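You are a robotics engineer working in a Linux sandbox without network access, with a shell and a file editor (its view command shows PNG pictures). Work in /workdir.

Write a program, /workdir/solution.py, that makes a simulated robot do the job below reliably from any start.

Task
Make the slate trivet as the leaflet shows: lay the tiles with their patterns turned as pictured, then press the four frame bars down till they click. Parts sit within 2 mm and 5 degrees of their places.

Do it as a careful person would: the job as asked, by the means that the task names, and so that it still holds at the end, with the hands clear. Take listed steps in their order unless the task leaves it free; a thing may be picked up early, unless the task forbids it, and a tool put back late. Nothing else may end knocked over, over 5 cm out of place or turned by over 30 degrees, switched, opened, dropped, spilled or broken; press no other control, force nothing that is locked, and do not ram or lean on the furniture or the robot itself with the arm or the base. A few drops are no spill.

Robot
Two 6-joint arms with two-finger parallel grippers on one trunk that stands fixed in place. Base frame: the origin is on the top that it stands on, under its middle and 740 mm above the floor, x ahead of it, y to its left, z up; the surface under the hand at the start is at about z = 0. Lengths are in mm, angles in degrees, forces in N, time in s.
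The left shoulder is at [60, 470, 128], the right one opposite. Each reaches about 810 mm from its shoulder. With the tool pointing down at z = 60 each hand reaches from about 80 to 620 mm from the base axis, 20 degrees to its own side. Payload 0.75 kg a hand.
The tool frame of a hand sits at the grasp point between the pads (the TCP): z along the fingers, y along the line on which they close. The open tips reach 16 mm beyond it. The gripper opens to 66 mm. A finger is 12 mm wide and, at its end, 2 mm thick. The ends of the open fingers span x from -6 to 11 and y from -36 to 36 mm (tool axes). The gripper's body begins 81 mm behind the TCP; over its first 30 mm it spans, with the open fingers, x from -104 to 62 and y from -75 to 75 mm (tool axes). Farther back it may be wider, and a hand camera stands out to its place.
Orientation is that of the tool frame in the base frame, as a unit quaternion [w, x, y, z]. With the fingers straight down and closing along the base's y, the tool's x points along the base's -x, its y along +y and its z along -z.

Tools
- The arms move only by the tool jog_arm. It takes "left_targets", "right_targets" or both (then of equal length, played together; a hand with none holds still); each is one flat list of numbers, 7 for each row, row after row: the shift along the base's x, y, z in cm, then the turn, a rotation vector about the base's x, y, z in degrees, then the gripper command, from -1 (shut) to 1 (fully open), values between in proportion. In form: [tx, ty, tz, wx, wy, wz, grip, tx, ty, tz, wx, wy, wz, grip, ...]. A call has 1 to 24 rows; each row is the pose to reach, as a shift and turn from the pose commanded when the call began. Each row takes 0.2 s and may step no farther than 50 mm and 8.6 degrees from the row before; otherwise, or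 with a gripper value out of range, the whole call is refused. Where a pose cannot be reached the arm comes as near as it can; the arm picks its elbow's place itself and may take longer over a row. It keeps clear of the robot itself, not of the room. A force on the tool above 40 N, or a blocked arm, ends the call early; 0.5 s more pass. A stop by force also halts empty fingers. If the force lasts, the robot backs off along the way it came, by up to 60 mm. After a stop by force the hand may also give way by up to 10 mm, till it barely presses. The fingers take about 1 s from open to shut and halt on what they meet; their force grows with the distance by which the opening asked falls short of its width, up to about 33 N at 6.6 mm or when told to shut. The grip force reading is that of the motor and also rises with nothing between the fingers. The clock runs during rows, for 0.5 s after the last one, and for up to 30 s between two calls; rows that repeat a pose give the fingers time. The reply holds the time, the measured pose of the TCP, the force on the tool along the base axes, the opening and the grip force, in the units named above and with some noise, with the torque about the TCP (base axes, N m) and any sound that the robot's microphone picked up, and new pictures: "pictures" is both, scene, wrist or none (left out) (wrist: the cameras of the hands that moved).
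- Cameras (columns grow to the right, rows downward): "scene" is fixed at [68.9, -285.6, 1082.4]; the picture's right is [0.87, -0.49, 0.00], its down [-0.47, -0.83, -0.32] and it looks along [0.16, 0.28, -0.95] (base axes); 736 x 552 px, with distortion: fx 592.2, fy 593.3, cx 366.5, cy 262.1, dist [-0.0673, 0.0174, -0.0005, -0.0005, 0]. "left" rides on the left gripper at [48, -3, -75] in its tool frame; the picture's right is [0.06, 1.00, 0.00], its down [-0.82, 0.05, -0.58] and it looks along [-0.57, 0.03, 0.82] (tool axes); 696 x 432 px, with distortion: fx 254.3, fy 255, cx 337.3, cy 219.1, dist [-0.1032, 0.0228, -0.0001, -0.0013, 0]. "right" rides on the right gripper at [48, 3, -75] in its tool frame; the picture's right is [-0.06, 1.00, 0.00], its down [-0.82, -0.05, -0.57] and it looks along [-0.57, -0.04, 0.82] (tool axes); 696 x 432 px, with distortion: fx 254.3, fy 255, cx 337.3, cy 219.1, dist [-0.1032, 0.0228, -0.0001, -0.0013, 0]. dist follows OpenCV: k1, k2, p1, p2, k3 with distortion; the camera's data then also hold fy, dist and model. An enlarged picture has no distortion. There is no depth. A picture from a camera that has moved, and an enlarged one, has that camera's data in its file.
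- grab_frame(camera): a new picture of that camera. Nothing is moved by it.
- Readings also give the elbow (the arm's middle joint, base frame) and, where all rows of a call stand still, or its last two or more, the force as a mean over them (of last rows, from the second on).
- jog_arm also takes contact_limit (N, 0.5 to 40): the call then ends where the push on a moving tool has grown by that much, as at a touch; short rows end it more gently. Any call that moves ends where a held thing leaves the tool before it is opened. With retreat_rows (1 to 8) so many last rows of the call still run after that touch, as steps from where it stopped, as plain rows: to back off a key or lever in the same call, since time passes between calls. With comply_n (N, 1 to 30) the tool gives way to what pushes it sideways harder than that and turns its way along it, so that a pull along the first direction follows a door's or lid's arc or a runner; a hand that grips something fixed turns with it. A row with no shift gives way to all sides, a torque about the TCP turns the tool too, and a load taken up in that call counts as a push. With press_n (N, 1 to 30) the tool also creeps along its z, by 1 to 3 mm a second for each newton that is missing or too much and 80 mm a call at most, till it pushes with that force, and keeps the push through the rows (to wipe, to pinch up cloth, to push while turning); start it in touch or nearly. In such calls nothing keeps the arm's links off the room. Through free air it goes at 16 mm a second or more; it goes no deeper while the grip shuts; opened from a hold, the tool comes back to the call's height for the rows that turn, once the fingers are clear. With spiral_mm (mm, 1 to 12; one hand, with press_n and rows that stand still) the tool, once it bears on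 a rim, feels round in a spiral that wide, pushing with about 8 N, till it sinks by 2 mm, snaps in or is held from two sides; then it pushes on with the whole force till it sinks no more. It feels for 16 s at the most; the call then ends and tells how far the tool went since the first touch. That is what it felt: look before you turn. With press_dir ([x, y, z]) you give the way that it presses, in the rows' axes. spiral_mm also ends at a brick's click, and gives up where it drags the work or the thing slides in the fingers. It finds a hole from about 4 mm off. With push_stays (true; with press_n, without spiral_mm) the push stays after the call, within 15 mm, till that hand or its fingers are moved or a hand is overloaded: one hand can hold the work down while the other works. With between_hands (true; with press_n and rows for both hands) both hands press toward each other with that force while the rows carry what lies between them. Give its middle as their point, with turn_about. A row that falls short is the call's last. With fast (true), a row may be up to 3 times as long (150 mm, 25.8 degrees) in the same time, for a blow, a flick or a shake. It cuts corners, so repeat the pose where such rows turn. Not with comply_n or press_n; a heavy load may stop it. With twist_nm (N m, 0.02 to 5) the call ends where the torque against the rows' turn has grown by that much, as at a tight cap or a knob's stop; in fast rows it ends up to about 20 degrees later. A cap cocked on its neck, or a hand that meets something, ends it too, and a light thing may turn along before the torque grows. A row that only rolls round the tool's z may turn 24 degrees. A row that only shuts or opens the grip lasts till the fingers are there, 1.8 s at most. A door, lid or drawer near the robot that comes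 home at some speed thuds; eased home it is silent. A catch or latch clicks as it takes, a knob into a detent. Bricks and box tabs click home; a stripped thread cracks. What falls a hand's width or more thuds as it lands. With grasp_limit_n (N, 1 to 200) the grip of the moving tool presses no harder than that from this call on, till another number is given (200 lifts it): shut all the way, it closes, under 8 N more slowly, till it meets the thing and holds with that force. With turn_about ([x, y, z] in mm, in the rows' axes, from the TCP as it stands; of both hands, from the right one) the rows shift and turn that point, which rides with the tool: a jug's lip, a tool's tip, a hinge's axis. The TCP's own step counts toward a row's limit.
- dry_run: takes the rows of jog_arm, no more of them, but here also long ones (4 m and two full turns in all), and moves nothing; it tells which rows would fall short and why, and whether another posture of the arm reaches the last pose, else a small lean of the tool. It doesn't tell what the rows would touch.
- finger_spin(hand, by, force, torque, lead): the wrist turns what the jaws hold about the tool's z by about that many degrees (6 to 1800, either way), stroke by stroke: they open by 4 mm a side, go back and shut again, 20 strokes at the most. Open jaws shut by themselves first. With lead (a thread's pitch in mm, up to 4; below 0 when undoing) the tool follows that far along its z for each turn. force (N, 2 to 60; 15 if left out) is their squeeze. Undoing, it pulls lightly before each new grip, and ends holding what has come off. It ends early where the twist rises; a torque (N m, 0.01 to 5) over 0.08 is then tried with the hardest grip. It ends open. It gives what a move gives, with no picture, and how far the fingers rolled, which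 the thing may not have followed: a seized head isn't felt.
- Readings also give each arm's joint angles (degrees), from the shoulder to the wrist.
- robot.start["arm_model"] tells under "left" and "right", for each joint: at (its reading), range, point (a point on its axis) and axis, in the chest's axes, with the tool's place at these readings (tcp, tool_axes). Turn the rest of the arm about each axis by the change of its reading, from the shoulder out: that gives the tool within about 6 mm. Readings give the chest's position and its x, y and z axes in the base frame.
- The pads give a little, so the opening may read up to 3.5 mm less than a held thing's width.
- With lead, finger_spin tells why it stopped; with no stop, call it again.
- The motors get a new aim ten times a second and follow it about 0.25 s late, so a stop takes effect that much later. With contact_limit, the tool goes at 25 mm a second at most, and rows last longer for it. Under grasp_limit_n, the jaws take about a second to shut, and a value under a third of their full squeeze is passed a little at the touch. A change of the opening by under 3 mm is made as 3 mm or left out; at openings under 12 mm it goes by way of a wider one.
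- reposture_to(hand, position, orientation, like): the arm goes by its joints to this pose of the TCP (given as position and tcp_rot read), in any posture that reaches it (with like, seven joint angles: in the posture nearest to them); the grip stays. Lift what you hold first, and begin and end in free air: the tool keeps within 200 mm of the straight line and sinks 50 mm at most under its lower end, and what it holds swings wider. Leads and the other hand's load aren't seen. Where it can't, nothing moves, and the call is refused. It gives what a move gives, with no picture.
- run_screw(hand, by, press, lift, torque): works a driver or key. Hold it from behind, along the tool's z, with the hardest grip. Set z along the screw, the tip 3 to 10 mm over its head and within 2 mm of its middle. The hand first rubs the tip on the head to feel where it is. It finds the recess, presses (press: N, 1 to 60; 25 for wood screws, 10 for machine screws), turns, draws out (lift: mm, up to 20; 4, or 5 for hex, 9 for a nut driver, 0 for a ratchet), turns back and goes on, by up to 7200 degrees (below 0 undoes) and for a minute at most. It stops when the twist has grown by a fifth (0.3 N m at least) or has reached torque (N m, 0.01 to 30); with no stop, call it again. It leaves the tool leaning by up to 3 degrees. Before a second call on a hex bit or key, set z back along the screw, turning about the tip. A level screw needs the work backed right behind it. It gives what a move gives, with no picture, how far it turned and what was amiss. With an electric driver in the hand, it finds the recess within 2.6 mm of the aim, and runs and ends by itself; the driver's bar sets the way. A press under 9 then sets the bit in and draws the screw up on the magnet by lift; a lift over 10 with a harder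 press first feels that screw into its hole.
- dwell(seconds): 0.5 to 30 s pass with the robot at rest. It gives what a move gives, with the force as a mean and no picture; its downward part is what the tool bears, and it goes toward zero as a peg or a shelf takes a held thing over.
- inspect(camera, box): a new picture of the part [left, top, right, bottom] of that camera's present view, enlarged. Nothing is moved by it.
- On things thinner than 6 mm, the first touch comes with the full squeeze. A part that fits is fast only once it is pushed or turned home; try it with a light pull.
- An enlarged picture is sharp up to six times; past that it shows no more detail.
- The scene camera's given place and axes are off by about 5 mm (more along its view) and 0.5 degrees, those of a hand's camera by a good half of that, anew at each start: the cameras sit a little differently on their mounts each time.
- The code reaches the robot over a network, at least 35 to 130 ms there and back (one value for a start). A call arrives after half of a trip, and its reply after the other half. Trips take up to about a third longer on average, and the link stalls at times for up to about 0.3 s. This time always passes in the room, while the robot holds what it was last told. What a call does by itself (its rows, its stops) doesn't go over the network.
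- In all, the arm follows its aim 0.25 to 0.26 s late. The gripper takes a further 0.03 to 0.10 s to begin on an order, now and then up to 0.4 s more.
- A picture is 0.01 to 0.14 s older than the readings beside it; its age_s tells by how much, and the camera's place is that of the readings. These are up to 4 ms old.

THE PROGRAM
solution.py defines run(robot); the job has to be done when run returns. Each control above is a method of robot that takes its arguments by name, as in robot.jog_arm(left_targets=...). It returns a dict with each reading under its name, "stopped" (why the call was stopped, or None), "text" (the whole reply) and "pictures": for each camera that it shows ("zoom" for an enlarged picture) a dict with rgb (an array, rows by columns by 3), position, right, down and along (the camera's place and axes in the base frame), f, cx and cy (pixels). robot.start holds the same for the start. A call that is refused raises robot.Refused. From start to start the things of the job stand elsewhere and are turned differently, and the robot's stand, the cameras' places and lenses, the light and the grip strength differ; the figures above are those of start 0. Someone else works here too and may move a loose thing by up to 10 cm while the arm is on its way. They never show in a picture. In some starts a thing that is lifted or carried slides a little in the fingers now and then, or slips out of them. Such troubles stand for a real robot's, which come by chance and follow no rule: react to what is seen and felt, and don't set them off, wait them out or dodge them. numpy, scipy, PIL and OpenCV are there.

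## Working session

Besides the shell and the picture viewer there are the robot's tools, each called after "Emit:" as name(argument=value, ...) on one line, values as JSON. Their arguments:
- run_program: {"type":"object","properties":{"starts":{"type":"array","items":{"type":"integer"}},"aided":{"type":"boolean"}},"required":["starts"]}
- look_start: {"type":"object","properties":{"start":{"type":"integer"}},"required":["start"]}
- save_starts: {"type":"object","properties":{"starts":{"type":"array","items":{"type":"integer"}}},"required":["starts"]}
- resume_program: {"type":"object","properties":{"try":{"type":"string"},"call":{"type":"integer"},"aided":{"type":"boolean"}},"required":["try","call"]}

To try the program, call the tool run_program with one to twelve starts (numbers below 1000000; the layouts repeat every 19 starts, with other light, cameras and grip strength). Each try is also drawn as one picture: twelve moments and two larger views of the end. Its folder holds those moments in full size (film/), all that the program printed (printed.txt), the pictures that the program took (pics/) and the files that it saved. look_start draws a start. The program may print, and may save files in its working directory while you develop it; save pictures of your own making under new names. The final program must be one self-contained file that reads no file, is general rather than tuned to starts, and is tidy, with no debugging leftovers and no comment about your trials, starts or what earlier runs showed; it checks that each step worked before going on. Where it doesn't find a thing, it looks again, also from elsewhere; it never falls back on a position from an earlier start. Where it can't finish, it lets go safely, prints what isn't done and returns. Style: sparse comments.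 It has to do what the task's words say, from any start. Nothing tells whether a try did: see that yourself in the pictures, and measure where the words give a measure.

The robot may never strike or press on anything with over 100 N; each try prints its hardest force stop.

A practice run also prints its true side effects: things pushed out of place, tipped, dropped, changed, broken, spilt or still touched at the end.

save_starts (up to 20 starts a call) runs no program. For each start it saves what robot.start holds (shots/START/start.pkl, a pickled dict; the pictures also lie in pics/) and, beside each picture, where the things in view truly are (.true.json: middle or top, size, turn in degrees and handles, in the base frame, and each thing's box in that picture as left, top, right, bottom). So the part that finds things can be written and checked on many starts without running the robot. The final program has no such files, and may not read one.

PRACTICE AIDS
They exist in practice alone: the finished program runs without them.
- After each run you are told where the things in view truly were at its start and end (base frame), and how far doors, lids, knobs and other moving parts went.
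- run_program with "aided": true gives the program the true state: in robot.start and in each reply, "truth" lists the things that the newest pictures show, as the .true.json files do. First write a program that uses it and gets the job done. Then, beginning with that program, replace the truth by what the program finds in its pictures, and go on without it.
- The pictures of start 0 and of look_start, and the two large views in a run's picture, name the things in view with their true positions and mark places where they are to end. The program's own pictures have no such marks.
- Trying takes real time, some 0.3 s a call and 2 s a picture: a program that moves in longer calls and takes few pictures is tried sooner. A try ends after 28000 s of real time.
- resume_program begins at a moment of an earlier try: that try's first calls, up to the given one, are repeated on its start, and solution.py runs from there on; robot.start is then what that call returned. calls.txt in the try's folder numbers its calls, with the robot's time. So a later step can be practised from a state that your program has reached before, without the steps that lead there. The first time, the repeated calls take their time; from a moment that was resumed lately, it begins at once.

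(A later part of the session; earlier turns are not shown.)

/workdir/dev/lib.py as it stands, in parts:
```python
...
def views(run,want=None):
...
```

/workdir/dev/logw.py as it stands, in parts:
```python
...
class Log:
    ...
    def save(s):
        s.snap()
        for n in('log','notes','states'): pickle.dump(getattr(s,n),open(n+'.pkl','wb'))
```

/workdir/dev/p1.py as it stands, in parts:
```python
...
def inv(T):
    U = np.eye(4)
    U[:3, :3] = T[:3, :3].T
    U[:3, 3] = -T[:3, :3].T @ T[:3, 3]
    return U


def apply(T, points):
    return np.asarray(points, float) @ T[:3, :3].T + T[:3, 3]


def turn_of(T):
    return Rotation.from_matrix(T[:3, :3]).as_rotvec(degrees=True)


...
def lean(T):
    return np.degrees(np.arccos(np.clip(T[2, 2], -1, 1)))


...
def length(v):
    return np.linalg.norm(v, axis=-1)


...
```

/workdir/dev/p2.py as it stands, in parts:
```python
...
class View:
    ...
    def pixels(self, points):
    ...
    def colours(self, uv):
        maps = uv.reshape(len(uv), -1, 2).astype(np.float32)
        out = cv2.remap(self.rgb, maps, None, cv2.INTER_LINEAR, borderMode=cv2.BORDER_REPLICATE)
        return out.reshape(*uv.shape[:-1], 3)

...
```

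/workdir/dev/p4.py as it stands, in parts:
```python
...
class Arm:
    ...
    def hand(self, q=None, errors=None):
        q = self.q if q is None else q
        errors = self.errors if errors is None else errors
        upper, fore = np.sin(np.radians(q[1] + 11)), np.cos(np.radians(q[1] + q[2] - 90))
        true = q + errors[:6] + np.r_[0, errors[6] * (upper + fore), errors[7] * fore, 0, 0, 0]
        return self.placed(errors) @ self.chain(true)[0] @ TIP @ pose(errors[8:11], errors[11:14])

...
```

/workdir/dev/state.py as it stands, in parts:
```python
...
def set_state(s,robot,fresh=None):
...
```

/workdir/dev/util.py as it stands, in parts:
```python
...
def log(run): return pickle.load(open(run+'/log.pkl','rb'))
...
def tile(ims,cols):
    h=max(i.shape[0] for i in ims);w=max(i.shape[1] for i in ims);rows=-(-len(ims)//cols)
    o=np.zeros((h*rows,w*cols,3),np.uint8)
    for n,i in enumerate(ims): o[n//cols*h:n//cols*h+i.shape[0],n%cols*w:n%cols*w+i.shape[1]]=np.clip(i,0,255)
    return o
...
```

```bash
cd /workdir/dev; cat p7.py | tail -n +421; cat logw.py state.py wrap.py res.py lib.py util.py ed.py
```

```text
            normal, right = normal + across, right + across @ view.pose[:3, 3]
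            yaws = [yaw for yaw in yaws if abs(wrap(yaw - heading(T))) > 45]
        corners = np.linalg.solve(normal, right[..., None])[..., 0]
        part.T = frame([unit(top[:, 0] @ corners), unit(top[:, 1] @ corners), unit(np.cross(top[:, 0] @ corners, top[:, 1] @ corners))],
                       corners.mean(0)) @ shifted(z=-TILE[2] / 2)
        turn, shift = gap(place.nearest(part.T), part.T)
        heights = apply(part.T, top)[:, 2] - TILE[2]
        say("SEAT", part.kind, turn, shift, heights)  # DEV
        if np.ptp(heights) > 1.9 or heights.mean() > 1.3 or abs(shift[:2]).max() > 1.5 or abs(turn[2]) > 3:
            return False
        part.T = shifted(*np.clip(shift, -0.8, 0.8) * (X + Y)) @ place.nearest(part.T) @ pose(Z * turn[2])
        return True

    def nudge(self, arm, part, place):
        """Drags a tile that rests on a rib into its pocket with the fingertips."""
        tag("nudge")  # DEV
        turn, shift = gap(part.T, place.nearest(part.T))
        slope = (part.T[:3, 2] * (X + Y)) / np.sin(np.radians(3.6))
        way = unit(shift * (X + Y) + slope)
        T = self.pose_over(arm, apply(part.T, Z * TILE[2] / 2), heading(arm.hand()) + np.arange(0, 360, 90))
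        arm.grip = 16
        self.travel(arm, shifted(z=20) @ T)
        arm.go(shifted(z=8) @ T, 3)
        arm.push(shifted(z=-2) @ T, -3 * Z, 5)
        say("  touch", np.r_[gap(T, arm.hand())], arm.force, way)  # DEV
        goal = about(T[:3, 3], turn * Z, shift * (X + Y)) @ arm.hand()
        for force in (1, 3, 5):
            arm.push(shifted(*(2 * way - 3 * Z)) @ goal, force * way - 3 * Z)
            say("  drag", np.r_[gap(goal, arm.hand())], arm.force)  # DEV
            if gap(goal, arm.hand())[1] @ way > 0.8:
                break
        arm.relax()
        arm.go(shifted(z=14) @ arm.hand(), 6, step=5)
        part.T = place.nearest(part.T)

    def seat_tile(self, arm, part, place):
        for _ in range(5):
            if self.seated(arm, part, place):
                return
            self.nudge(arm, part, place)
        raise Trouble("the tile does not settle in its pocket")

    def lay_bar(self, arm, place, target):
        tag("lay")  # DEV
        part, base = self.held, np.eye(4)
        holes = np.array([X, -X]) * HOLES[part.kind] - Z * part.size[2] / 2

        def hand_at(height, aside=0.0):
            return base @ shifted(*(aside + Z * height)) @ target @ inv(self.in_hand)

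        def off():
            return apply(inv(base) @ arm.hand() @ self.in_hand, holes) - apply(target, holes)

        self.travel(arm, hand_at(30))
        base = self.aim_held(arm, WIDE)
        arm.go(hand_at(17), 2, step=8)
        base = self.aim_held(arm, WIDE)
        for _ in range(6):
            arm.go(hand_at(14), rounds=1)
            say("  above", off().ravel())  # DEV
            if length(off()[:, :2]).max() < 1.0:
                break
        arm.push(hand_at(4))
        say("  down", off().ravel(), arm.force)  # DEV
        for _ in range(4):
            if off()[:, 2].max() < 8:
                break
            arm.push(hand_at(1, -off().mean(0) * (1.5, 1.5, 0)))
            say("  seek", off().ravel(), arm.force)  # DEV
        arm.relax()
        self.let_go(arm, 6)
        part.T = shifted(z=2) @ target

    def on_pegs(self, arm, part, place):
        """Looks whether the bar lies on the base with both holes over their pegs."""
        tag("check")  # DEV
        arm.grip = OPEN
        yaws = sorted((heading(place.T) + s * 90 for s in (-1, 1)), key=lambda a: abs(wrap(a - heading(arm.hand()))))
        view = self.base_view(arm, self.look_over(arm, place.T[:2, 3], 85, yaws + [heading(arm.hand())]))
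        if not self.confirm(view, part, (3, 2, 1, 2, 2, 4)):
            raise Trouble("the laid bar is not to be seen")
        holes = np.array([X, -X]) * HOLES[part.kind]
        off = apply(part.T, holes) - apply(place.nearest(part.T), holes)
        say("PEGS", part.kind, off.ravel())  # DEV
        return length(off[:, :2]).max() < 2.5 and off[:, 2].max() < 5

    def press_bar(self, arm, place, along=0.0):
        """Presses on the bar with the shut fingers, harder each time, until it clicks."""
        tag("press")  # DEV
        T = self.pose_over(arm, apply(place.T, (along, 0, 6)), heading(place.T) + np.arange(0, 360, 90))
        arm.grip = 0
        self.travel(arm, shifted(z=22) @ T)
        arm.go(shifted(z=8) @ T, 2)
        clicks = arm.clicks
        for force in (2, 6, 10, 14):
            arm.push(T, -Z * force)
            say("  press", force, np.r_[gap(T, arm.hand())], arm.force, arm.clicks - clicks)  # DEV
            if arm.clicks > clicks or length(arm.force) > 30 or length(gap(T, arm.hand())[1][:2]) > 6:
                break
        arm.relax()
        arm.go(shifted(z=22) @ T, 8)

    def seat_bar(self, arm, part, place, clicks):
        for along in (0, 0.8, -0.8):
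            if not self.on_pegs(arm, part, place):
                raise Trouble("the bar is not on its pegs")
            if arm.clicks == clicks:
                self.press_bar(arm, place, along * HOLES[part.kind])
            if arm.clicks > clicks:
                part.T = place.nearest(part.T)
                return
        raise Trouble("the bar does not click")

    # ------------------------------------------------------------ the whole

    def step(self, kind):
        loose = [part for part in self.parts if part.kind == kind and not part.place]
        if not loose:
            self.survey()
            raise Trouble(f"a {kind} piece had to be looked for")
        (cost, arm, grasp, width, place, target), part = self.choose(loose)
        say("TAKE", kind, arm.side, round(cost, 1), part.T[:3, 3], round(lean(part.T)), "grasp", turn_of(grasp), grasp[:3, 3], "to", target[:3, 3], bool(place))  # DEV
        self.busy = part
        if not self.pick(arm, part, grasp, width):
            return
        if place is None:
            return self.put_down(arm, target)
        if kind in HOLES:
            clicks = arm.clicks
            self.lay_bar(arm, place, target)
            self.seat_bar(arm, part, place, clicks)
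        else:
            self.lay_tile(arm, place, target)
            self.seat_tile(arm, part, place)
        part.place, place.part = place, part

    def recover(self):
        """Frees the hand after a mishap and looks where the part has got to."""
        tag("recover")  # DEV
        arm, part = self.active, self.busy
        self.busy = None
        if arm is None:
            return
        arm.relax()
        if self.held and arm.opening > arm.grip + 3:
            self.set_aside(arm)
        elif arm.hand()[2, 3] < 25:
            arm.set_grip(arm.opening + 6)
        if self.held:
            self.held.T, self.held = arm.hand() @ self.in_hand, None
        if arm.hand()[2, 3] < 30:
            arm.go(shifted(z=30 - arm.hand()[2, 3]) @ arm.hand(), 8, step=8)
        if part in self.parts and not part.place:
            self.find_again(arm, part)

    def set_aside(self, arm):
        part, grasp = self.held, inv(self.in_hand)
        spots = [spot @ pose(Z * turn) for spot in self.free_spots(part) for turn in (0, 180)]
        for spot in sorted(spots, key=lambda T: length(np.r_[gap(T @ grasp, arm.hand())])):
            if strain(arm, spot @ grasp) < 10 and self.passable(part, (0, arm, grasp, 0, None, spot), arm.q):
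                return self.put_down(arm, spot)

    def wanted(self):
        """The kinds still to be laid in this stage: the tiles come before the bars."""
        kinds = list(dict.fromkeys(place.kind for place in self.places if not place.part))
        return [kind for kind in kinds if kind not in HOLES] or kinds

    def work(self):
        self.set_up()
        self.survey()
        setbacks = dict.fromkeys(SIZES, 0)
        for _ in range(70):
            if not self.wanted() or sum(setbacks.values()) > 3:
                break
            kind = min(self.wanted(), key=lambda kind: setbacks[kind] // 4)
            self.busy = None
            try:
                self.step(kind)
            except Trouble as trouble:
                say("TROUBLE", trouble)  # DEV
                setbacks[kind] += 1
                self.recover()
        self.park(self.active)
        say("END", self.wanted())  # DEV


def run(robot):
    Job(robot).work()
import pickle
class Log:
    def __init__(s,robot):
        s.r=robot; s.start=robot.start; s.Refused=robot.Refused; s.log=[('start',{},s.strip(robot.start))]; s.last=robot.start; s.notes=[]; s.job=None; s.states={}; s.base=0
    def strip(s,r):
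        d={k:v for k,v in r.items() if k!='pictures'}
        d['pictures']={c:{k:v for k,v in p.items() if k!='rgb'} for c,p in (r.get('pictures') or {}).items()}
        return d
    def snap(s):
        if s.job:
            st=get_state(s.job);st['rest']={k:v for k,v in st['rest'].items() if k not in('set_up','survey')}
            s.states[len(s.log)-1+s.base]=st
    def __getattr__(s,n):
        f=getattr(s.r,n)
        def g(**k):
            s.snap()
            r=f(**k); s.log.append((n,k,s.strip(r)))
            if 'left_position' in r: s.last=r
            return r
        return g
    def save(s):
        s.snap()
        for n in('log','notes','states'): pickle.dump(getattr(s,n),open(n+'.pkl','wb'))
import pickle,copy
def get_state(j):
    ix=lambda L,x: next((i for i,y in enumerate(L) if y is x),None)
    return copy.deepcopy(dict(arms=[{k:v for k,v in a.__dict__.items() if k not in('robot','strains')} for a in j.arms],
      parts=[dict({k:v for k,v in p.__dict__.items() if k!='place'},place=ix(j.places,p.place)) for p in j.parts],
      active=ix(j.arms,j.active),held=ix(j.parts,j.held),in_hand=j.in_hand,
      rest={k:v for k,v in j.__dict__.items() if k not in('robot','arms','parts','places','active','held','in_hand','set_up','survey','busy')}))
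def set_state(s,robot,fresh=None):
    j=Job.__new__(Job);j.robot=robot;j.places=leaflet();j.arms=[];j.parts=[]
    for d in s['arms']:
        a=Arm.__new__(Arm);a.__dict__.update(d);a.robot=robot;a.strains={};j.arms.append(a)
    for d in s['parts']:
        p=Part(d['kind'],d['T']);p.__dict__.update(d)
        if d['place'] is not None: p.place=j.places[d['place']];p.place.part=p
        j.parts.append(p)
    j.active=None if s['active'] is None else j.arms[s['active']]
    j.held=None if s['held'] is None else j.parts[s['held']];j.in_hand=s['in_hand'];j.busy,j.failed,j.surveys=None,[],0;j.__dict__.update(s['rest'])
    return j

np.set_printoptions(precision=2,suppress=True,linewidth=170)
_look=Arm.look
def _look2(self,*a,**k):
    v=_look(self,*a,**k);rb=self.robot;v.index=len(rb.log)-1
    rb.notes.append(dict(index=v.index,side=self.side,pose=v.pose.copy(),eye=self.eye.copy(),opening=self.opening,q=v.q,tag=getattr(rb,'tag',None) if 'tag' in rb.__dict__ else None,placed=self.placed()))
    return v
Arm.look=_look2
def run(robot):
    global RB
    RB=rb=Log(robot)
    try:
        if 'RESUME' in globals():
            import base64
            rb.base=RESUME_CALL
            rb.job=j=set_state(pickle.loads(base64.b64decode(RESUME)),rb)
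            if 'experiment' in globals(): experiment(j)
            else:
                j.set_up=lambda:None
                first=[1];sv=j.survey
                def survey(*a,**k):
                    if first: first.pop()
                    else: sv(*a,**k)
                j.survey=survey
                j.work()
        else:
            rb.job=j=Job(rb)
            if 'experiment' in globals(): experiment(j)
            else: j.work()
    finally: rb.save()
def say(*a):
    print(f"[{len(RB.log)-1+RB.base}]",*a,flush=True)
def tag(t): RB.tag=t
import sys,glob,pickle,base64
d=glob.glob(f'/workdir/runs/{int(sys.argv[1]):03d}_*')[0];s=pickle.load(open(d+'/states.pkl','rb'))[int(sys.argv[2])]
open('/workdir/dev/R.py','w').write(f'\nRESUME_CALL={sys.argv[2]}\nRESUME={base64.b64encode(pickle.dumps(s))!r}\n');print(d)
from util import *
for f in ('p1','p2','p3','p4','p5','p6','p7','state'):
    if os.path.exists(f'/workdir/dev/{f}.py'): exec(compile(open(f'/workdir/dev/{f}.py').read(),f+'.py','exec'))
def show(v,f,rgb=None):
    a=np.clip(v.rgb,0,255).astype(np.uint8).copy() if rgb is None else rgb
    if not hasattr(f,'dbg'): return a
    pieces,near=f.dbg[0],f.dbg[6]
    for uv,n in zip(v.pixels(apply(f.T,pieces[:,:3])),near):
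        cv2.circle(a,(int(uv[0]*16),int(uv[1]*16)),20,(0,0,255) if n>.15 else (255,0,0),-1,cv2.LINE_AA,4)
    return a
class Fake:
    def __init__(s,i): s.start=pickle.load(open(f'/workdir/shots/{i}/start.pkl','rb'))
def truth(i):
    t={}
    for f in glob.glob(f'/workdir/shots/{i%19}/pics/*.true.json'):
        for a in json.load(open(f))['things']: t[(a['name'],tuple(a['centre']))]=a
    return list(t.values())
def views(run,want=None):
    run=run if os.path.isdir(run) else glob.glob(f'/workdir/runs/{int(run):03d}_*')[0]
    F={f[0]:f for f in frames(run)};out=[]
    for n in pickle.load(open(run+'/notes.pkl','rb')):
        if not isinstance(n,dict) or 'index' not in n: continue
        tag=n['tag'][0] if isinstance(n['tag'],tuple) else n['tag']
        if want and tag not in want: continue
        f=F[n['index']];v=View(pic(list(f[4].values())[0]));v.pose=n['pose'];v.q=n['q'];v.n=n;v.file=list(f[4].values())[0]
        for g in finger_shapes(n['opening']): v.cover(apply(inv(n['eye']),g),0.012*v.focal[0])
        out.append(v)
    return out
def half(a,k=2): return cv2.resize(np.clip(a,0,255).astype(np.uint8),None,fx=1/k,fy=1/k,interpolation=cv2.INTER_AREA)
NAMES={'corner tile':'corner','rust tile':'rust','gray tile':'gray','half sun tile':'sun','long frame bar':'long','short frame bar':'short'}
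def say(*a): print(*a)
def tag(t): pass
import json,pickle,glob,os,numpy as np,cv2
from PIL import Image
np.set_printoptions(precision=2,suppress=True,linewidth=170)
def pic(path):
    d=json.load(open(path[:-4]+'.json')); d={k:(np.array(v) if isinstance(v,list) else v) for k,v in d.items()}
    d['rgb']=np.array(Image.open(path).convert('RGB')); return d
def log(run): return pickle.load(open(run+'/log.pkl','rb'))
def save(name,im): Image.fromarray(np.clip(im,0,255).astype(np.uint8)).save('/workdir/tmp/'+name+'.png')
def tile(ims,cols):
    h=max(i.shape[0] for i in ims);w=max(i.shape[1] for i in ims);rows=-(-len(ims)//cols)
    o=np.zeros((h*rows,w*cols,3),np.uint8)
    for n,i in enumerate(ims): o[n//cols*h:n//cols*h+i.shape[0],n%cols*w:n%cols*w+i.shape[1]]=np.clip(i,0,255)
    return o
def frames(run):
    L=log(run);g={}
    for f in sorted(glob.glob(run+'/pics/*.png')): g.setdefault(int(os.path.basename(f).split('_')[0]),[]).append(f)
    ks=sorted(g);out=[];j=0
    for i,(n,k,r) in enumerate(L):
        if 'left_position' in r: last=r
        if r['pictures']:
            out.append((i,n,k,last,{os.path.basename(f)[:-4].split('_')[1]:f for f in g[ks[j]]}));j+=1
    return out
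def sub(f,a,b,n=1):
    f='/workdir/dev/'+f;s=open(f).read(); assert a in s,(f,a); open(f,'w').write(s.replace(a,b,n))
def between(f,a,b,new):
    f='/workdir/dev/'+f;s=open(f).read(); i=s.index(a); k=s.index(b,i+1) if b else len(s); open(f,'w').write(s[:i]+new+s[k:])
```

```bash
cd /workdir/runs/014_start3; ls; grep -n "TAKE\|TROUBLE\|PEGS\|press\|survey\|END\|found again" printed.txt | tail -50
```

```text
calls.txt
film
film.png
log.pkl
notes.pkl
pics
printed.txt
solution.py
states.pkl
15:[62] survey ['corner', 'corner', 'corner', 'corner', 'gray', 'gray', 'long', 'long', 'rust', 'rust', 'rust', 'rust', 'short', 'short', 'sun', 'sun']
16:[62] TAKE sun left 1.3 [-88.96 179.79  -5.66] 2 grasp [ -0.  -0. -90.] [0. 0. 0.] to [ 0. 26.  5.] True
18:[70] found again sun [-25.48 -14.92  -0.3 ]
19:[70] TAKE sun right 1.4 [ -89.86 -167.72   -2.91] 1 grasp [0. 0. 0.] [0. 0. 0.] to [  0. -26.   5.] True
38:[94] TAKE sun right 2.1 [-114.44  164.87   -5.96] 1 grasp [ 0. 10.  0.] [0.  0.  0.5] to [ 0. 26.  5.] True
68:[136] TAKE rust left 1.5 [-89.12 261.94  -6.62] 1 grasp [0. 0. 0.] [0. 0. 0.] to [-52.  26.   5.] True
87:[164] TAKE rust right 2.1 [  97.3  -192.01   -6.39] 1 grasp [-15.69   0.   179.32] [0.  0.  0.5] to [ 52. -26.   5.] True
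92:[177] TROUBLE the right arm was stopped: stopped in row 9 (right hand): the held thing left the tool; the commanded pose is now the measured one
93:[182] found again rust [ 16.02 -59.72 -39.2 ]
94:[182] TAKE rust right 0.8 [  86.17 -151.54   -5.61] 6 grasp [ -0.  -0. -90.] [0. 0. 0.] to [ 52. -26.   5.] True
116:[208] TAKE rust left 5.3 [100.67 193.49  -8.52] 1 grasp [-15.69   0.   179.32] [0.  0.  0.5] to [52. 26.  5.] True
139:[254] TAKE rust right 16.5 [ 129.43 -267.89  -13.38] 15 grasp [  0. -30.   0.] [-6.   0.   1.5] to [ -90. -180.   -5.] False
145:[274] TAKE rust right 3.6 [ -90.68 -179.34   -5.  ] 0 grasp [0. 0. 0.] [0. 0. 0.] to [-52. -26.   5.] True
165:[301] TAKE gray left 1.3 [ 72.68 261.51  -9.91] 1 grasp [ 0.  0. 90.] [0. 0. 0.] to [ 0. 78.  5.] True
186:[330] TAKE gray right 1.9 [ -61.91 -418.08  -18.32] 1 grasp [ 0.  0. 90.] [0. 0. 0.] to [  0. -78.   5.] True
205:[360] TAKE corner right 3.5 [   8.8  -182.2    -6.54] 3 grasp [ 0.  0. 90.] [0. 0. 0.] to [-52. -78.   5.] True
246:[413] TAKE corner left 4.2 [ -8.73 178.92  -6.38] 4 grasp [0. 0. 0.] [0. 0. 0.] to [-52.  78.   5.] True
268:[443] TAKE corner left 4.1 [ -8.55 261.4   -6.12] 3 grasp [ -0.  -0. -90.] [0. 0. 0.] to [52. 78.  5.] True
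292:[482] TAKE corner right 4.9 [ 117.98 -345.45   -8.05] 27 grasp [0. 0. 0.] [0. 0. 0.] to [ 52. -78.   5.] True
322:[523] TAKE short right 0.9 [ -69.92 -336.83   -3.07] 1 grasp [0. 0. 0.] [-12.6   0.    0. ] to [   0.  -114.4    6. ] True
338:[550] PEGS short [-0.27  0.19  2.67 -0.27  0.04  2.75]
339:[553]   press 2 [ 0.19 -0.16 -0.22  0.71  0.3   2.29] [-1.5 -3.4 15.3] 0
340:[554]   press 6 [ 0.11 -0.24 -0.22  0.43 -0.14  1.58] [-1.7 -2.8 16.7] 1
341:[556] TAKE short left 1.5 [ 60.78 339.38  -5.7 ] 1 grasp [0. 0. 0.] [-12.6   0.    0. ] to [  0.  114.4   6. ] True
355:[581] PEGS short [-0.16 -0.3   2.27 -0.16 -0.36  1.84]
356:[584]   press 2 [-0.43 -0.39  0.49  0.78  0.22  2.79] [-2.1  1.5 14.4] 0
357:[585]   press 6 [-0.35 -0.48  0.48  0.32  0.63  1.91] [-2.   2.3 18.4] 1
358:[587] TAKE long left 0.6 [-160.04  138.44   -6.91] 1 grasp [  0.   0. 180.] [48. -0.  0.] to [-88.45   0.     6.  ] True
375:[616] PEGS long [-0.01 -0.32  3.04  1.5  -0.2   9.13]
376:[616] TROUBLE the bar is not on its pegs
377:[624] found again long [4.54 0.9  0.91]
378:[624] TAKE long right 1.2 [-182.46 -149.86   -9.52] 3 grasp [0. 0. 0.] [-48.   0.   0.] to [-88.45   0.     6.  ] True
397:[656] PEGS long [-0.68  1.08  8.85 -0.21  1.11 11.98]
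398:[656] TROUBLE the bar is not on its pegs
399:[664] TAKE long left 7.3 [-83.17   0.64  13.  ] 87 grasp [ -0.   127.28 127.28] [48.   2.5  0. ] to [-146.  180.    0.] False
400:[671] TAKE long left 0.0 [-87.38   2.1   17.5 ] 4 grasp [  0.   0. 180.] [48. -0.  0.] to [-88.45   0.     6.  ] True
419:[701] PEGS long [ 2.6  -1.02 13.16  2.22 -1.02 11.9 ]
420:[701] TROUBLE the bar is not on its pegs
421:[711] found again long [  6.96   2.31 -10.51]
422:[713] END ['long']
```

```bash
cd /workdir/runs/014_start1; grep -n "SEAT\|TROUBLE\|PEGS\|press\|survey\|END\|found again" printed.txt | cut -c1-200; grep -n "stop" calls.txt | head
```

```text
15:[61] survey ['corner', 'corner', 'corner', 'corner', 'gray', 'gray', 'long', 'long', 'rust', 'rust', 'rust', 'rust', 'short', 'short', 'sun', 'sun']
37:[95] SEAT sun [1.01 0.48 0.01] [ 0.29  0.72 -0.62] [-1.25 -0.84 -0.4   0.  ]
60:[130] SEAT sun [-0.67  0.4  -0.02] [ 0.39 -0.11  0.11] [-0.   -0.34  0.56  0.22]
80:[157] SEAT rust [-0.12  0.16 -0.06] [0.4  0.45 0.05] [ 0.17  0.06  0.03 -0.07]
84:[166] TROUBLE the right arm was stopped: stopped in row 3 (right hand): the force on the tool passed its limit at 40 N (the readings are from after the stop); the commanded pose is now the measured
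85:[172] found again rust [ 1.03 -1.66 -2.86]
109:[209] SEAT rust [0.58 0.3  0.02] [ 0.46  0.35 -0.  ] [-0.37 -0.12  0.11  0.37]
130:[240] SEAT rust [-0.37  0.22 -0.08] [0.24 0.6  0.36] [0.6  0.29 0.42 0.11]
151:[269] SEAT rust [-0.19  0.01 -0.37] [-0.14  0.33 -0.35] [-0.27 -0.42 -0.27 -0.43]
173:[302] SEAT gray [-0.32 -0.    0.11] [ 0.08 -0.28 -0.66] [-0.53 -0.8  -0.53 -0.8 ]
194:[331] SEAT gray [-0.41 -0.68 -0.  ] [ 0.32  0.5  -0.3 ] [-0.42 -0.76  0.15 -0.19]
219:[360] SEAT corner [ 1.1  -3.26 -0.65] [1.99 0.05 1.79] [ 2.68 -0.05  3.61  0.89]
227:[371] SEAT corner [1.68 1.23 0.78] [-0.22 -0.06  0.39] [-0.83  0.19  0.58  1.6 ]
236:[383] SEAT corner [0.51 1.86 0.22] [0.5  0.31 1.  ] [0.   1.56 0.43 1.99]
244:[395] SEAT corner [-0.05  1.5   0.15] [ 0.49 -0.4   0.9 ] [0.29 1.54 0.25 1.51]
264:[425] SEAT corner [-0.64 -0.54  0.11] [-0.31 -0.66  0.12] [-0.38  0.07  0.16  0.61]
291:[460] SEAT corner [-0.96 -3.5   0.02] [ 1.99 -0.68  1.89] [2.95 3.75 0.02 0.82]
299:[472] SEAT corner [-0.58  0.55 -0.08] [-0.36  0.2   0.2 ] [-0.27  0.21  0.19  0.67]
322:[504] SEAT corner [ 0.76 -1.9  -0.07] [-0.24  0.82  0.78] [-0.33  0.3   1.26  1.89]
330:[515] SEAT corner [ 0.67 -2.08 -0.14] [-0.32 -0.09  1.  ] [-0.15  0.41  1.59  2.15]
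338:[526] SEAT corner [ 1.63 -1.4  -0.06] [-0.38 -0.08  0.91] [-0.36  1.    0.81  2.17]
346:[537] SEAT corner [ 1.7  -1.55 -0.09] [-0.05 -0.27  0.88] [-0.48  0.94  0.81  2.24]
355:[549] SEAT corner [ 1.05 -1.55 -0.08] [-0.34 -0.14  1.26] [0.17 1.06 1.47 2.35]
359:[556] TROUBLE the tile does not settle in its pocket
360:[562] found again corner [-0.26 -0.06  4.32]
382:[596] SEAT corner [ 0.69 -0.4  -0.01] [0.47 0.59 1.02] [0.56 1.14 0.9  1.47]
384:[602] found again short [-2.31 39.47  0.47]
400:[626] PEGS short [0.2  0.42 1.24 0.21 0.64 2.92]
401:[629]   press 2 [ 0.58  0.07  0.13 -1.05  0.2   2.05] [-1.6 -3.2 15.2] 0
402:[630]   press 6 [ 0.66  0.15  0.13 -1.38 -0.18  1.46] [ 0.8  1.3 18.1] 1
420:[674] PEGS short [-0.32 -0.18  0.61 -0.32 -0.66  0.75]
421:[677]   press 2 [-0.11 -0.24  0.12 -0.7   0.17  1.88] [-3.   4.5 17.1] 0
422:[678]   press 6 [-0.27 -0.23  0.12 -0.6   0.04  1.9 ] [-1.8  1.8 20.2] 0
423:[679]   press 10 [-0.27 -0.24  0.12 -0.5   0.14  1.8 ] [-0.8  0.6 23.5] 0
424:[680]   press 14 [-0.26 -0.24 -0.04 -0.41  0.15  1.8 ] [-0.2 -0.2 31.6] 0
427:[684] PEGS short [-0.07 -0.2   0.34 -0.07 -0.74  0.9 ]
428:[687]   press 2 [ 0.28  0.07  0.04 -0.38  0.81  1.77] [-1.   2.7 13.6] 0
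429:[688]   press 6 [-0.04 -0.08  0.03 -0.25  0.72  1.74] [-1.9  1.5 18.9] 0
430:[689]   press 10 [-0.05 -0.24  0.02 -0.12  0.7   1.76] [-0.2  2.1 20.6] 0
431:[690]   press 14 [-0.05 -0.24  0.02 -0.12  0.8   1.76] [-0.3  0.9 28.6] 0
434:[694] PEGS short [ 0.11 -0.24  0.46  0.12 -0.74  1.03]
435:[698]   press 2 [ 0.12 -0.16 -0.09 -1.07  0.78  2.14] [-1.6  1.1 12.6] 0
436:[699]   press 6 [-0.05 -0.32 -0.09 -0.94  0.82  2.09] [-0.3  1.2 20.1] 0
437:[700]   press 10 [-0.05 -0.32 -0.09 -0.94  0.82  2.09] [-0.9  0.5 24.9] 0
438:[701]   press 14 [-0.05 -0.32 -0.09 -0.84  0.82  1.99] [-0.6 -0.1 31.8] 0
439:[703] TROUBLE the bar does not click
440:[708] found again short [ 0.93  0.46 -1.5 ]
441:[708] TROUBLE no short piece can be reached
442:[710] END ['short', 'long']
```

```bash
cd /workdir/dev; python3 -c "
from util import *
for s in (0,1,2,3):
    L=log(f'/workdir/runs/014_start{s}')
    print(s,[(i,r.get('heard')) for i,(n,k,r) in enumerate(L) if r.get('heard')])
"; sed -n 402,421p /workdir/runs/014_start1/printed.txt | cut -c1-200; sed -n 80,86p /workdir/runs/014_start1/printed.txt | cut -c1-250;  sed -n 358,378p /workdir/runs/014_start3/printed.txt | cut -c1-200; sed -n 87,93p /workdir/runs/014_start3/printed.txt | cut -c1-200
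```

```text
0 []
1 [(630, 'snap')]
2 []
3 [(554, 'snap'), (585, 'snap'), (647, 'snap')]
[630]   press 6 [ 0.66  0.15  0.13 -1.38 -0.18  1.46] [ 0.8  1.3 18.1] 1
[632] TAKE short left 1.7 [ 73.49 393.74 -15.39] 13 grasp [0. 0. 0.] [-12.6   0.    0. ] to [  0.  114.4   6. ] True
[636] TAKE short left 6.4 [ 70.05 399.97 -12.98] 81 grasp [-90.  -0.  -0.] [-12.6   2.5   0. ] to [-30. 180.   0.] False
[641]   part short 1.0 24 [ 0.66 -0.23 -0.33  0.35 -1.42 -0.51] [0.97 0.1  0.88 1.   0.77 0.15]
[643]   grasp [-0.09 -0.27 -0.16  0.93  0.38  0.72] [ 0.   0.6 -0.6]
[644]   width 11.0 [-0.11 -0.16  0.3   0.51  0.48  0.81] [-0.7 -0.6  0.2]
[651] TAKE short left 0.3 [-29.6  178.89  -4.  ] 0 grasp [0. 0. 0.] [-12.6   0.    0. ] to [  0.  114.4   6. ] True
[657]   part short 1.0 32 [ 0.04 -0.01 -0.03  0.92 -0.74 -0.91] [0.99 0.37 0.08 0.12 0.11 0.42]
[660]   grasp [-0.07 -0.07  0.37  0.5  -0.33  0.13] [ 0.6 -1.4  0.1]
[661]   width 15.5 [-0.07 -0.07  0.37  0.4  -0.33  0.13] [ 0.3  0.  -0.9]
[663]   hold 0.87 31 [-0.02 -0.33 -0.32  0.07 -0.04 -0.27] [0.4  0.38 0.08 0.16 0.07 0.41] 15.5
[663]   base 0.88 97 [ 0.05 -0.15 -0.2  -0.47  0.16 -0.36] [0.29 0.34 0.12 0.27 0.13 0.54]
[666]   hold 0.97 31 [ 0.    0.37  0.13 -0.35 -0.01  0.51] [0.4  0.37 0.07 0.12 0.06 0.38] 15.5
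[666]   base 0.72 81 [-0.32 -0.42  0.1  -0.8  -0.11 -1.04] [0.32 0.35 0.11 0.19 0.12 0.59]
[667]   above [ 0.09 -0.34 14.68  0.09 -0.01 14.54]
[668]   down [-0.19  0.07  4.02 -0.19 -0.13  4.32] [ 0.7 -0.2  0.3]
[674]   base 1.0 71 [-0.3  -0.14 -0.14 -0.7  -0.37  0.53] [0.37 0.2  0.05 0.43 0.53 0.34]
[674]   part short 0.99 77 [-0.99  0.07  0.27 -0.32 -0.42 -1.32] [0.82 0.53 0.16 0.2  0.12 0.3 ]
[674] PEGS short [-0.32 -0.18  0.61 -0.32 -0.66  0.75]
[677]   press 2 [-0.11 -0.24  0.12 -0.7   0.17  1.88] [-3.   4.5 17.1] 0
[157] SEAT rust [-0.12  0.16 -0.06] [0.4  0.45 0.05] [ 0.17  0.06  0.03 -0.07]
[157] TAKE rust right 1.6 [  30.51 -403.62  -19.25] 2 grasp [0. 0. 0.] [0. 0. 0.] to [ 52. -26.   5.] True
[161]   part rust 1.0 37 [ 1.97 -1.54  0.68  0.98  3.84  2.48] [1.25 0.62 0.26 0.1  0.07 0.31]
[163]   part rust 1.0 37 [ 0.04 -0.14  0.06 -0.29  0.32  0.01] [0.79 0.42 0.21 0.08 0.06 0.21]
[166] TROUBLE the right arm was stopped: stopped in row 3 (right hand): the force on the tool passed its limit at 40 N (the readings are from after the stop); the commanded pose is now the measured one
[172] found again rust [ 1.03 -1.66 -2.86]
[172] TAKE rust right 1.7 [  32.23 -401.12  -19.62] 2 grasp [ 0.  0. 90.] [0. 0. 0.] to [ 52. -26.   5.] True
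[587] TAKE long left 0.6 [-160.04  138.44   -6.91] 1 grasp [  0.   0. 180.] [48. -0.  0.] to [-88.45   0.     6.  ] True
[593]   part long 0.96 26 [-0.02 -0.09  0.1  -0.18  0.65 -0.18] [0.99 0.34 0.1  0.1  0.15 0.46]
[595]   grasp [-0.1   0.18  0.15 -1.77  0.04  0.01] [ 0.3 -1.7 -0.9]
[596]   width 15.5 [-0.1   0.18  0.15 -1.68 -0.06  0.01] [-0.2 -2.2 -0.3]
[600]   hold 0.81 21 [ 0.    0.19  0.12  0.98  0.11 -0.2 ] [0.4  1.   0.1  0.22 0.08 0.62] 15.5
[600]   base 0.85 124 [-0.03 -0.19 -0.06 -1.39  0.42 -0.08] [0.23 0.19 0.09 0.17 0.18 0.34]
[603]   hold 0.9 21 [-0.01  1.82 -0.06 -0.95  0.03 -0.12] [0.4  0.93 0.1  0.17 0.07 0.58] 15.5
[603]   base 0.79 102 [ 0.17 -0.41 -0.02 -1.14  0.02 -1.07] [0.29 0.23 0.1  0.17 0.16 0.39]
[604]   above [-1.38  0.51  8.39 -1.87  0.51  7.56]
[605]   above [-0.69  0.13 15.69 -0.05  0.13 15.36]
[606]   down [-0.08 -0.18  9.79  0.38 -0.17 10.92] [0.2 0.9 4.9]
[607]   seek [-0.09 -0.38  9.29  0.85 -0.37 10.43] [-0.9  3.6 13.5]
[608]   seek [-0.06 -0.42  9.23  0.87 -0.41 10.62] [ 0.   2.  11.7]
[609]   seek [-0.08 -0.48  9.09  0.82 -0.47 10.97] [-0.4  0.8  8.7]
[610]   seek [-0.18 -0.58  9.09  0.73 -0.57 10.97] [-0.5  0.   7.5]
[616]   base 0.94 122 [-0.17 -0.11  0.13 -1.51  0.59  0.68] [0.17 0.12 0.09 0.26 0.36 0.38]
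[616]   part long 0.92 92 [-2.04  1.85  0.47  0.74 -0.26  4.09] [0.76 0.35 0.11 0.32 0.11 0.25]
[616] PEGS long [-0.01 -0.32  3.04  1.5  -0.2   9.13]
[616] TROUBLE the bar is not on its pegs
[624] found again long [4.54 0.9  0.91]
[624] TAKE long right 1.2 [-182.46 -149.86   -9.52] 3 grasp [0. 0. 0.] [-48.   0.   0.] to [-88.45   0.     6.  ] True
[164] TAKE rust right 2.1 [  97.3  -192.01   -6.39] 1 grasp [-15.69   0.   179.32] [0.  0.  0.5] to [ 52. -26.   5.] True
[170]   part rust 1.0 28 [0.16 1.02 0.39 0.24 0.88 2.23] [1.51 1.12 0.25 0.1  0.08 0.37]
[173]   part rust 1.0 28 [-0.02  0.07 -0.04 -0.11 -0.02  0.07] [0.92 0.68 0.21 0.08 0.07 0.26]
[175]   grasp [ 0.05 -0.08  0.06  1.08  0.54  0.13] [-0.2  0.1  0.6]
[176]   width 46.9 [-0.07  0.02 -0.06  0.75  0.21  0.22] [ 0.  -0.2  0.1]
[177] TROUBLE the right arm was stopped: stopped in row 9 (right hand): the held thing left the tool; the commanded pose is now the measured one
[182] found again rust [ 16.02 -59.72 -39.2 ]
```

View /workdir/runs/014_start1/film.png

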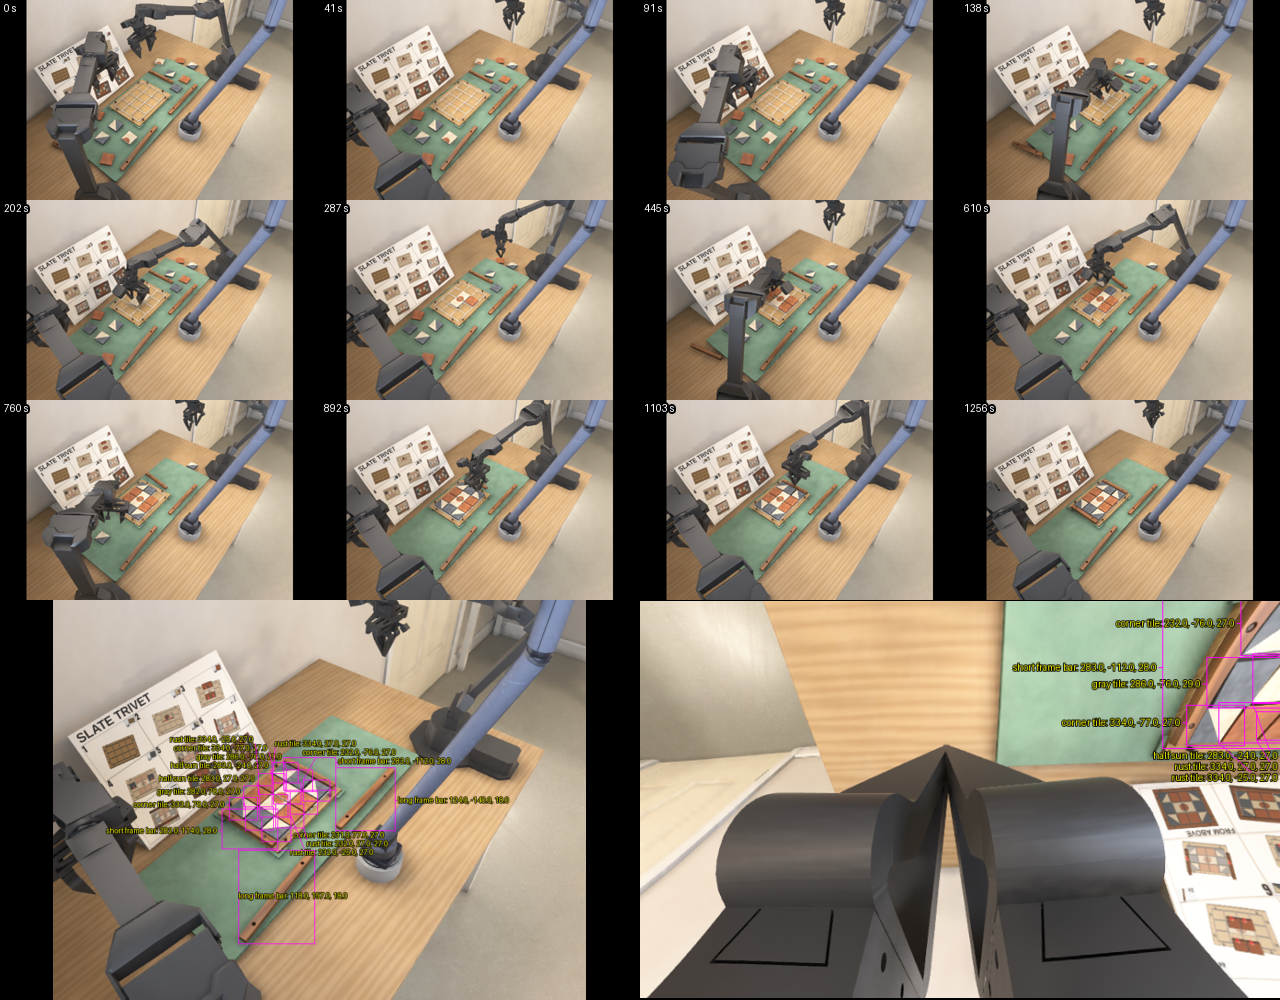

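```bash
cd /workdir/dev; cat > q1.py <<'E'
from lib import *
V={v.n['index']:v for v in views('/workdir/runs/014_start1')}
print([ (i,v.n['tag']) for i,v in V.items() if i>598 and i<680])
ims=[np.array(Image.open(V[i].file).convert('RGB')) for i in (626,674,636,641)]
print([i.shape for i in ims])
save('a',tile([cv2.resize(i,(900,560)) for i in ims],2))
E
python3 q1.py
```

```text
[(602, 'again'), (604, 'pick'), (608, 'pick'), (613, 'lay'), (615, 'lay'), (626, 'check'), (636, 'pick'), (638, 'pick'), (641, 'pick'), (654, 'pick'), (657, 'pick'), (663, 'lay'), (666, 'lay'), (674, 'check')]
[(434, 696, 3), (434, 696, 3), (434, 696, 3), (434, 696, 3)]
```

View /workdir/tmp/a.png

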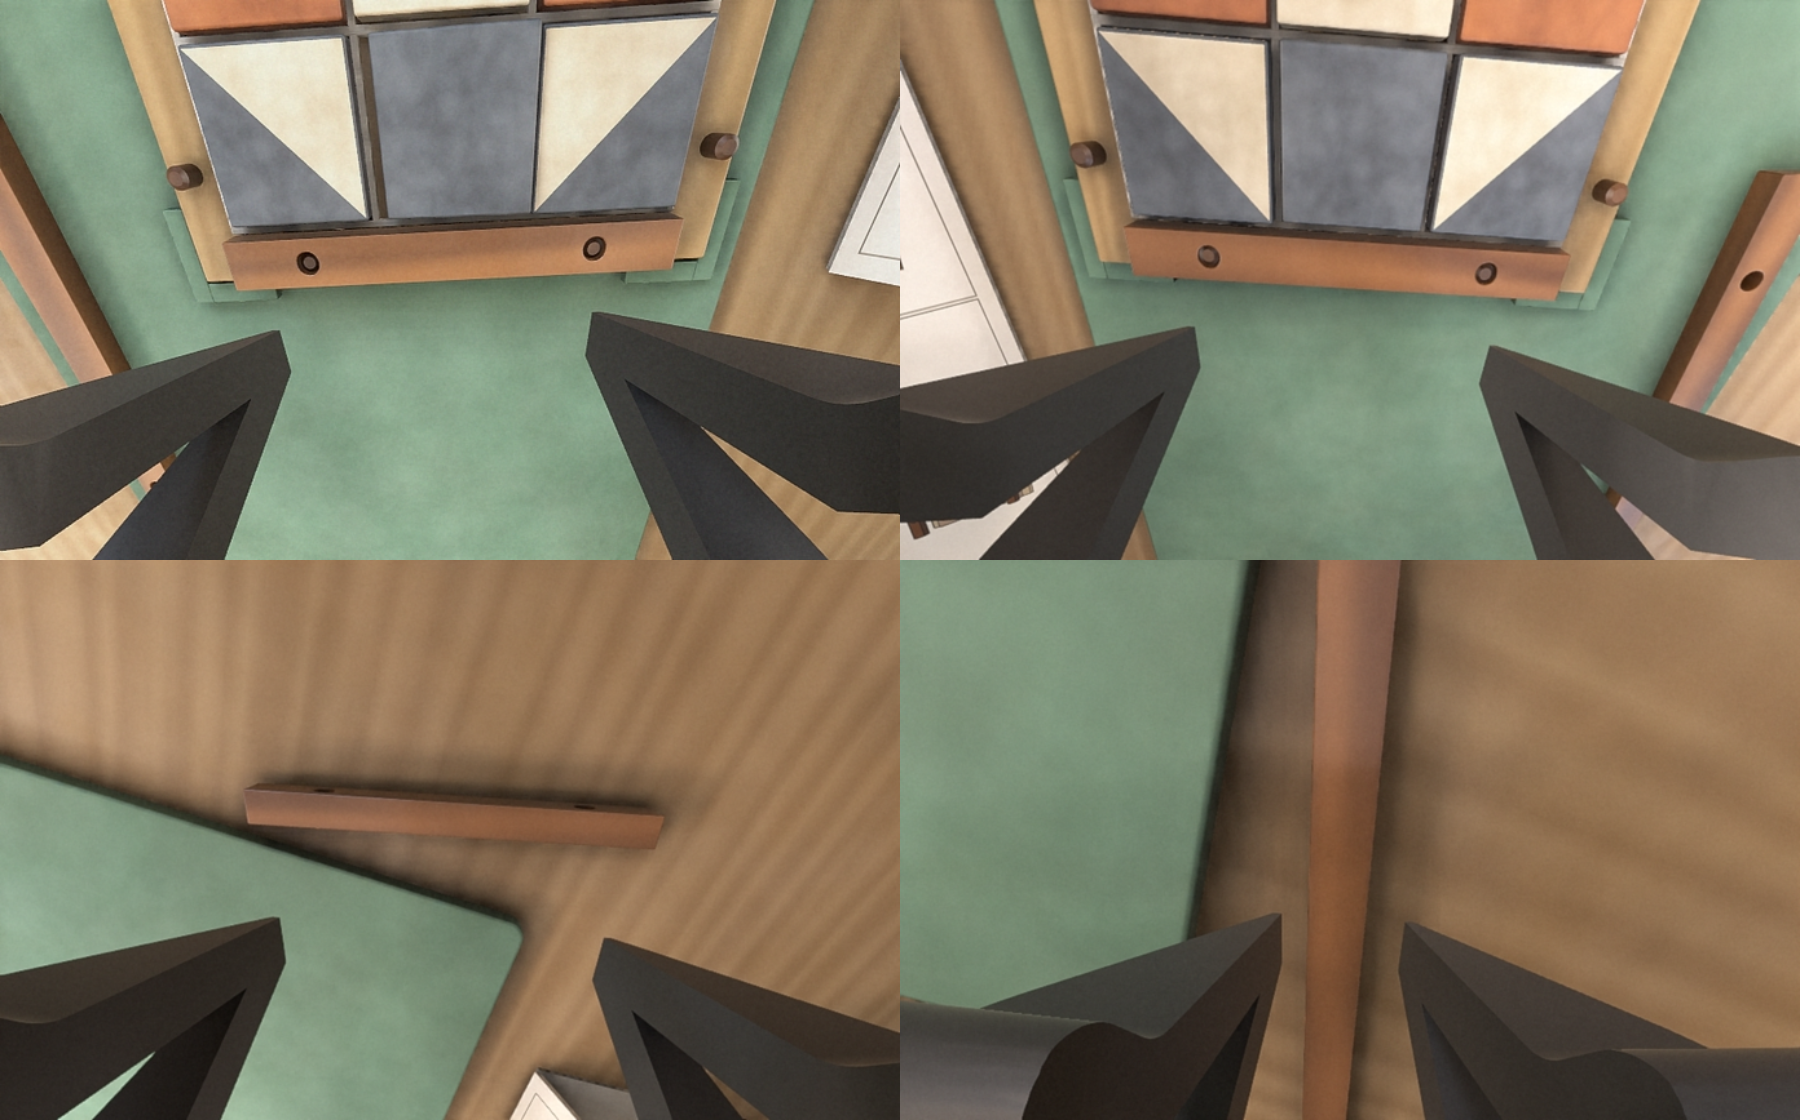

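```bash
cd /workdir/dev; cat > q2.py <<'E'
from lib import *
run='/workdir/runs/014_start2'
S=pickle.load(open(run+'/states.pkl','rb'))
V=views(run,['check','pick'])
ims=[]
for v in V:
    i=v.n['index']
    if i+0 not in S: continue
    j=set_state(S[i],None)
    arm=[a for a in j.arms if a.side==v.n['side']][0]
    h=arm.hand(v.q)[:3,3]
    ps=[p for p in j.parts if p.kind=='corner' and length(p.T[:2,3]-h[:2])<20]
    if not ps: continue
    p=ps[0]
    print(i,v.n['tag'],turn_of(p.T),round(lean(p.T),1),p.T[:3,3])
    g=np.arange(-30,30,0.15)
    grid=np.stack([*np.meshgrid(g,g,indexing='ij'),np.full((len(g),len(g)),5.0)],-1)
    im=v.colours(v.pixels(apply(inv(v.pose)@p.T,grid))).astype(np.uint8).copy()
    for a in (-24,24):
        k=int(round((a+30)/.15)); im[k,::6]=(255,0,0); im[::6,k]=(255,0,0)
    for k in range(0,400,4): im[k,399-k]=(255,0,0)
    ims.append(im)
save('a',tile(ims[:12],4))
E
python3 q2.py | head -14
```

```text
314 pick [ 1.2  -1.5   1.94] 1.9 [ -7.93 180.5   -4.2 ]
316 pick [ 0.82 -1.2   1.86] 1.5 [ -7.88 180.53  -3.98]
336 check [ -0.44  -1.28 -89.93] 1.2 [-52.5   77.8    6.56]
338 check [ -0.    -0.   -90.06] 0.0 [-52.38  77.41   5.  ]
342 pick [  0.12  -1.15 -86.17] 1.1 [ -8.   263.02  -2.91]
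344 pick [  0.11  -1.   -86.2 ] 0.9 [ -7.92 262.87  -3.19]
369 check [  0.66  -4.63 179.22] 3.0 [52.29 79.32  7.72]
371 check [  0.12  -5.9  179.28] 3.8 [52.31 79.08  6.98]
380 check [  -2.95   -1.35 -179.82] 2.1 [51.5  77.2   7.85]
382 check [  -0.     -0.   -179.92] 0.0 [52.39 77.23  5.  ]
386 pick [  0.26  -1.35 -92.13] 1.2 [  -9.61 -181.57   -3.14]
388 pick [  0.23  -1.17 -92.11] 1.1 [  -9.29 -181.76   -3.06]
410 check [ 1.19 -1.52 -0.38] 1.9 [-52.27 -77.81   6.79]
413 check [ 0.    0.   -0.14] 0.0 [-52.19 -77.45   5.  ]
```

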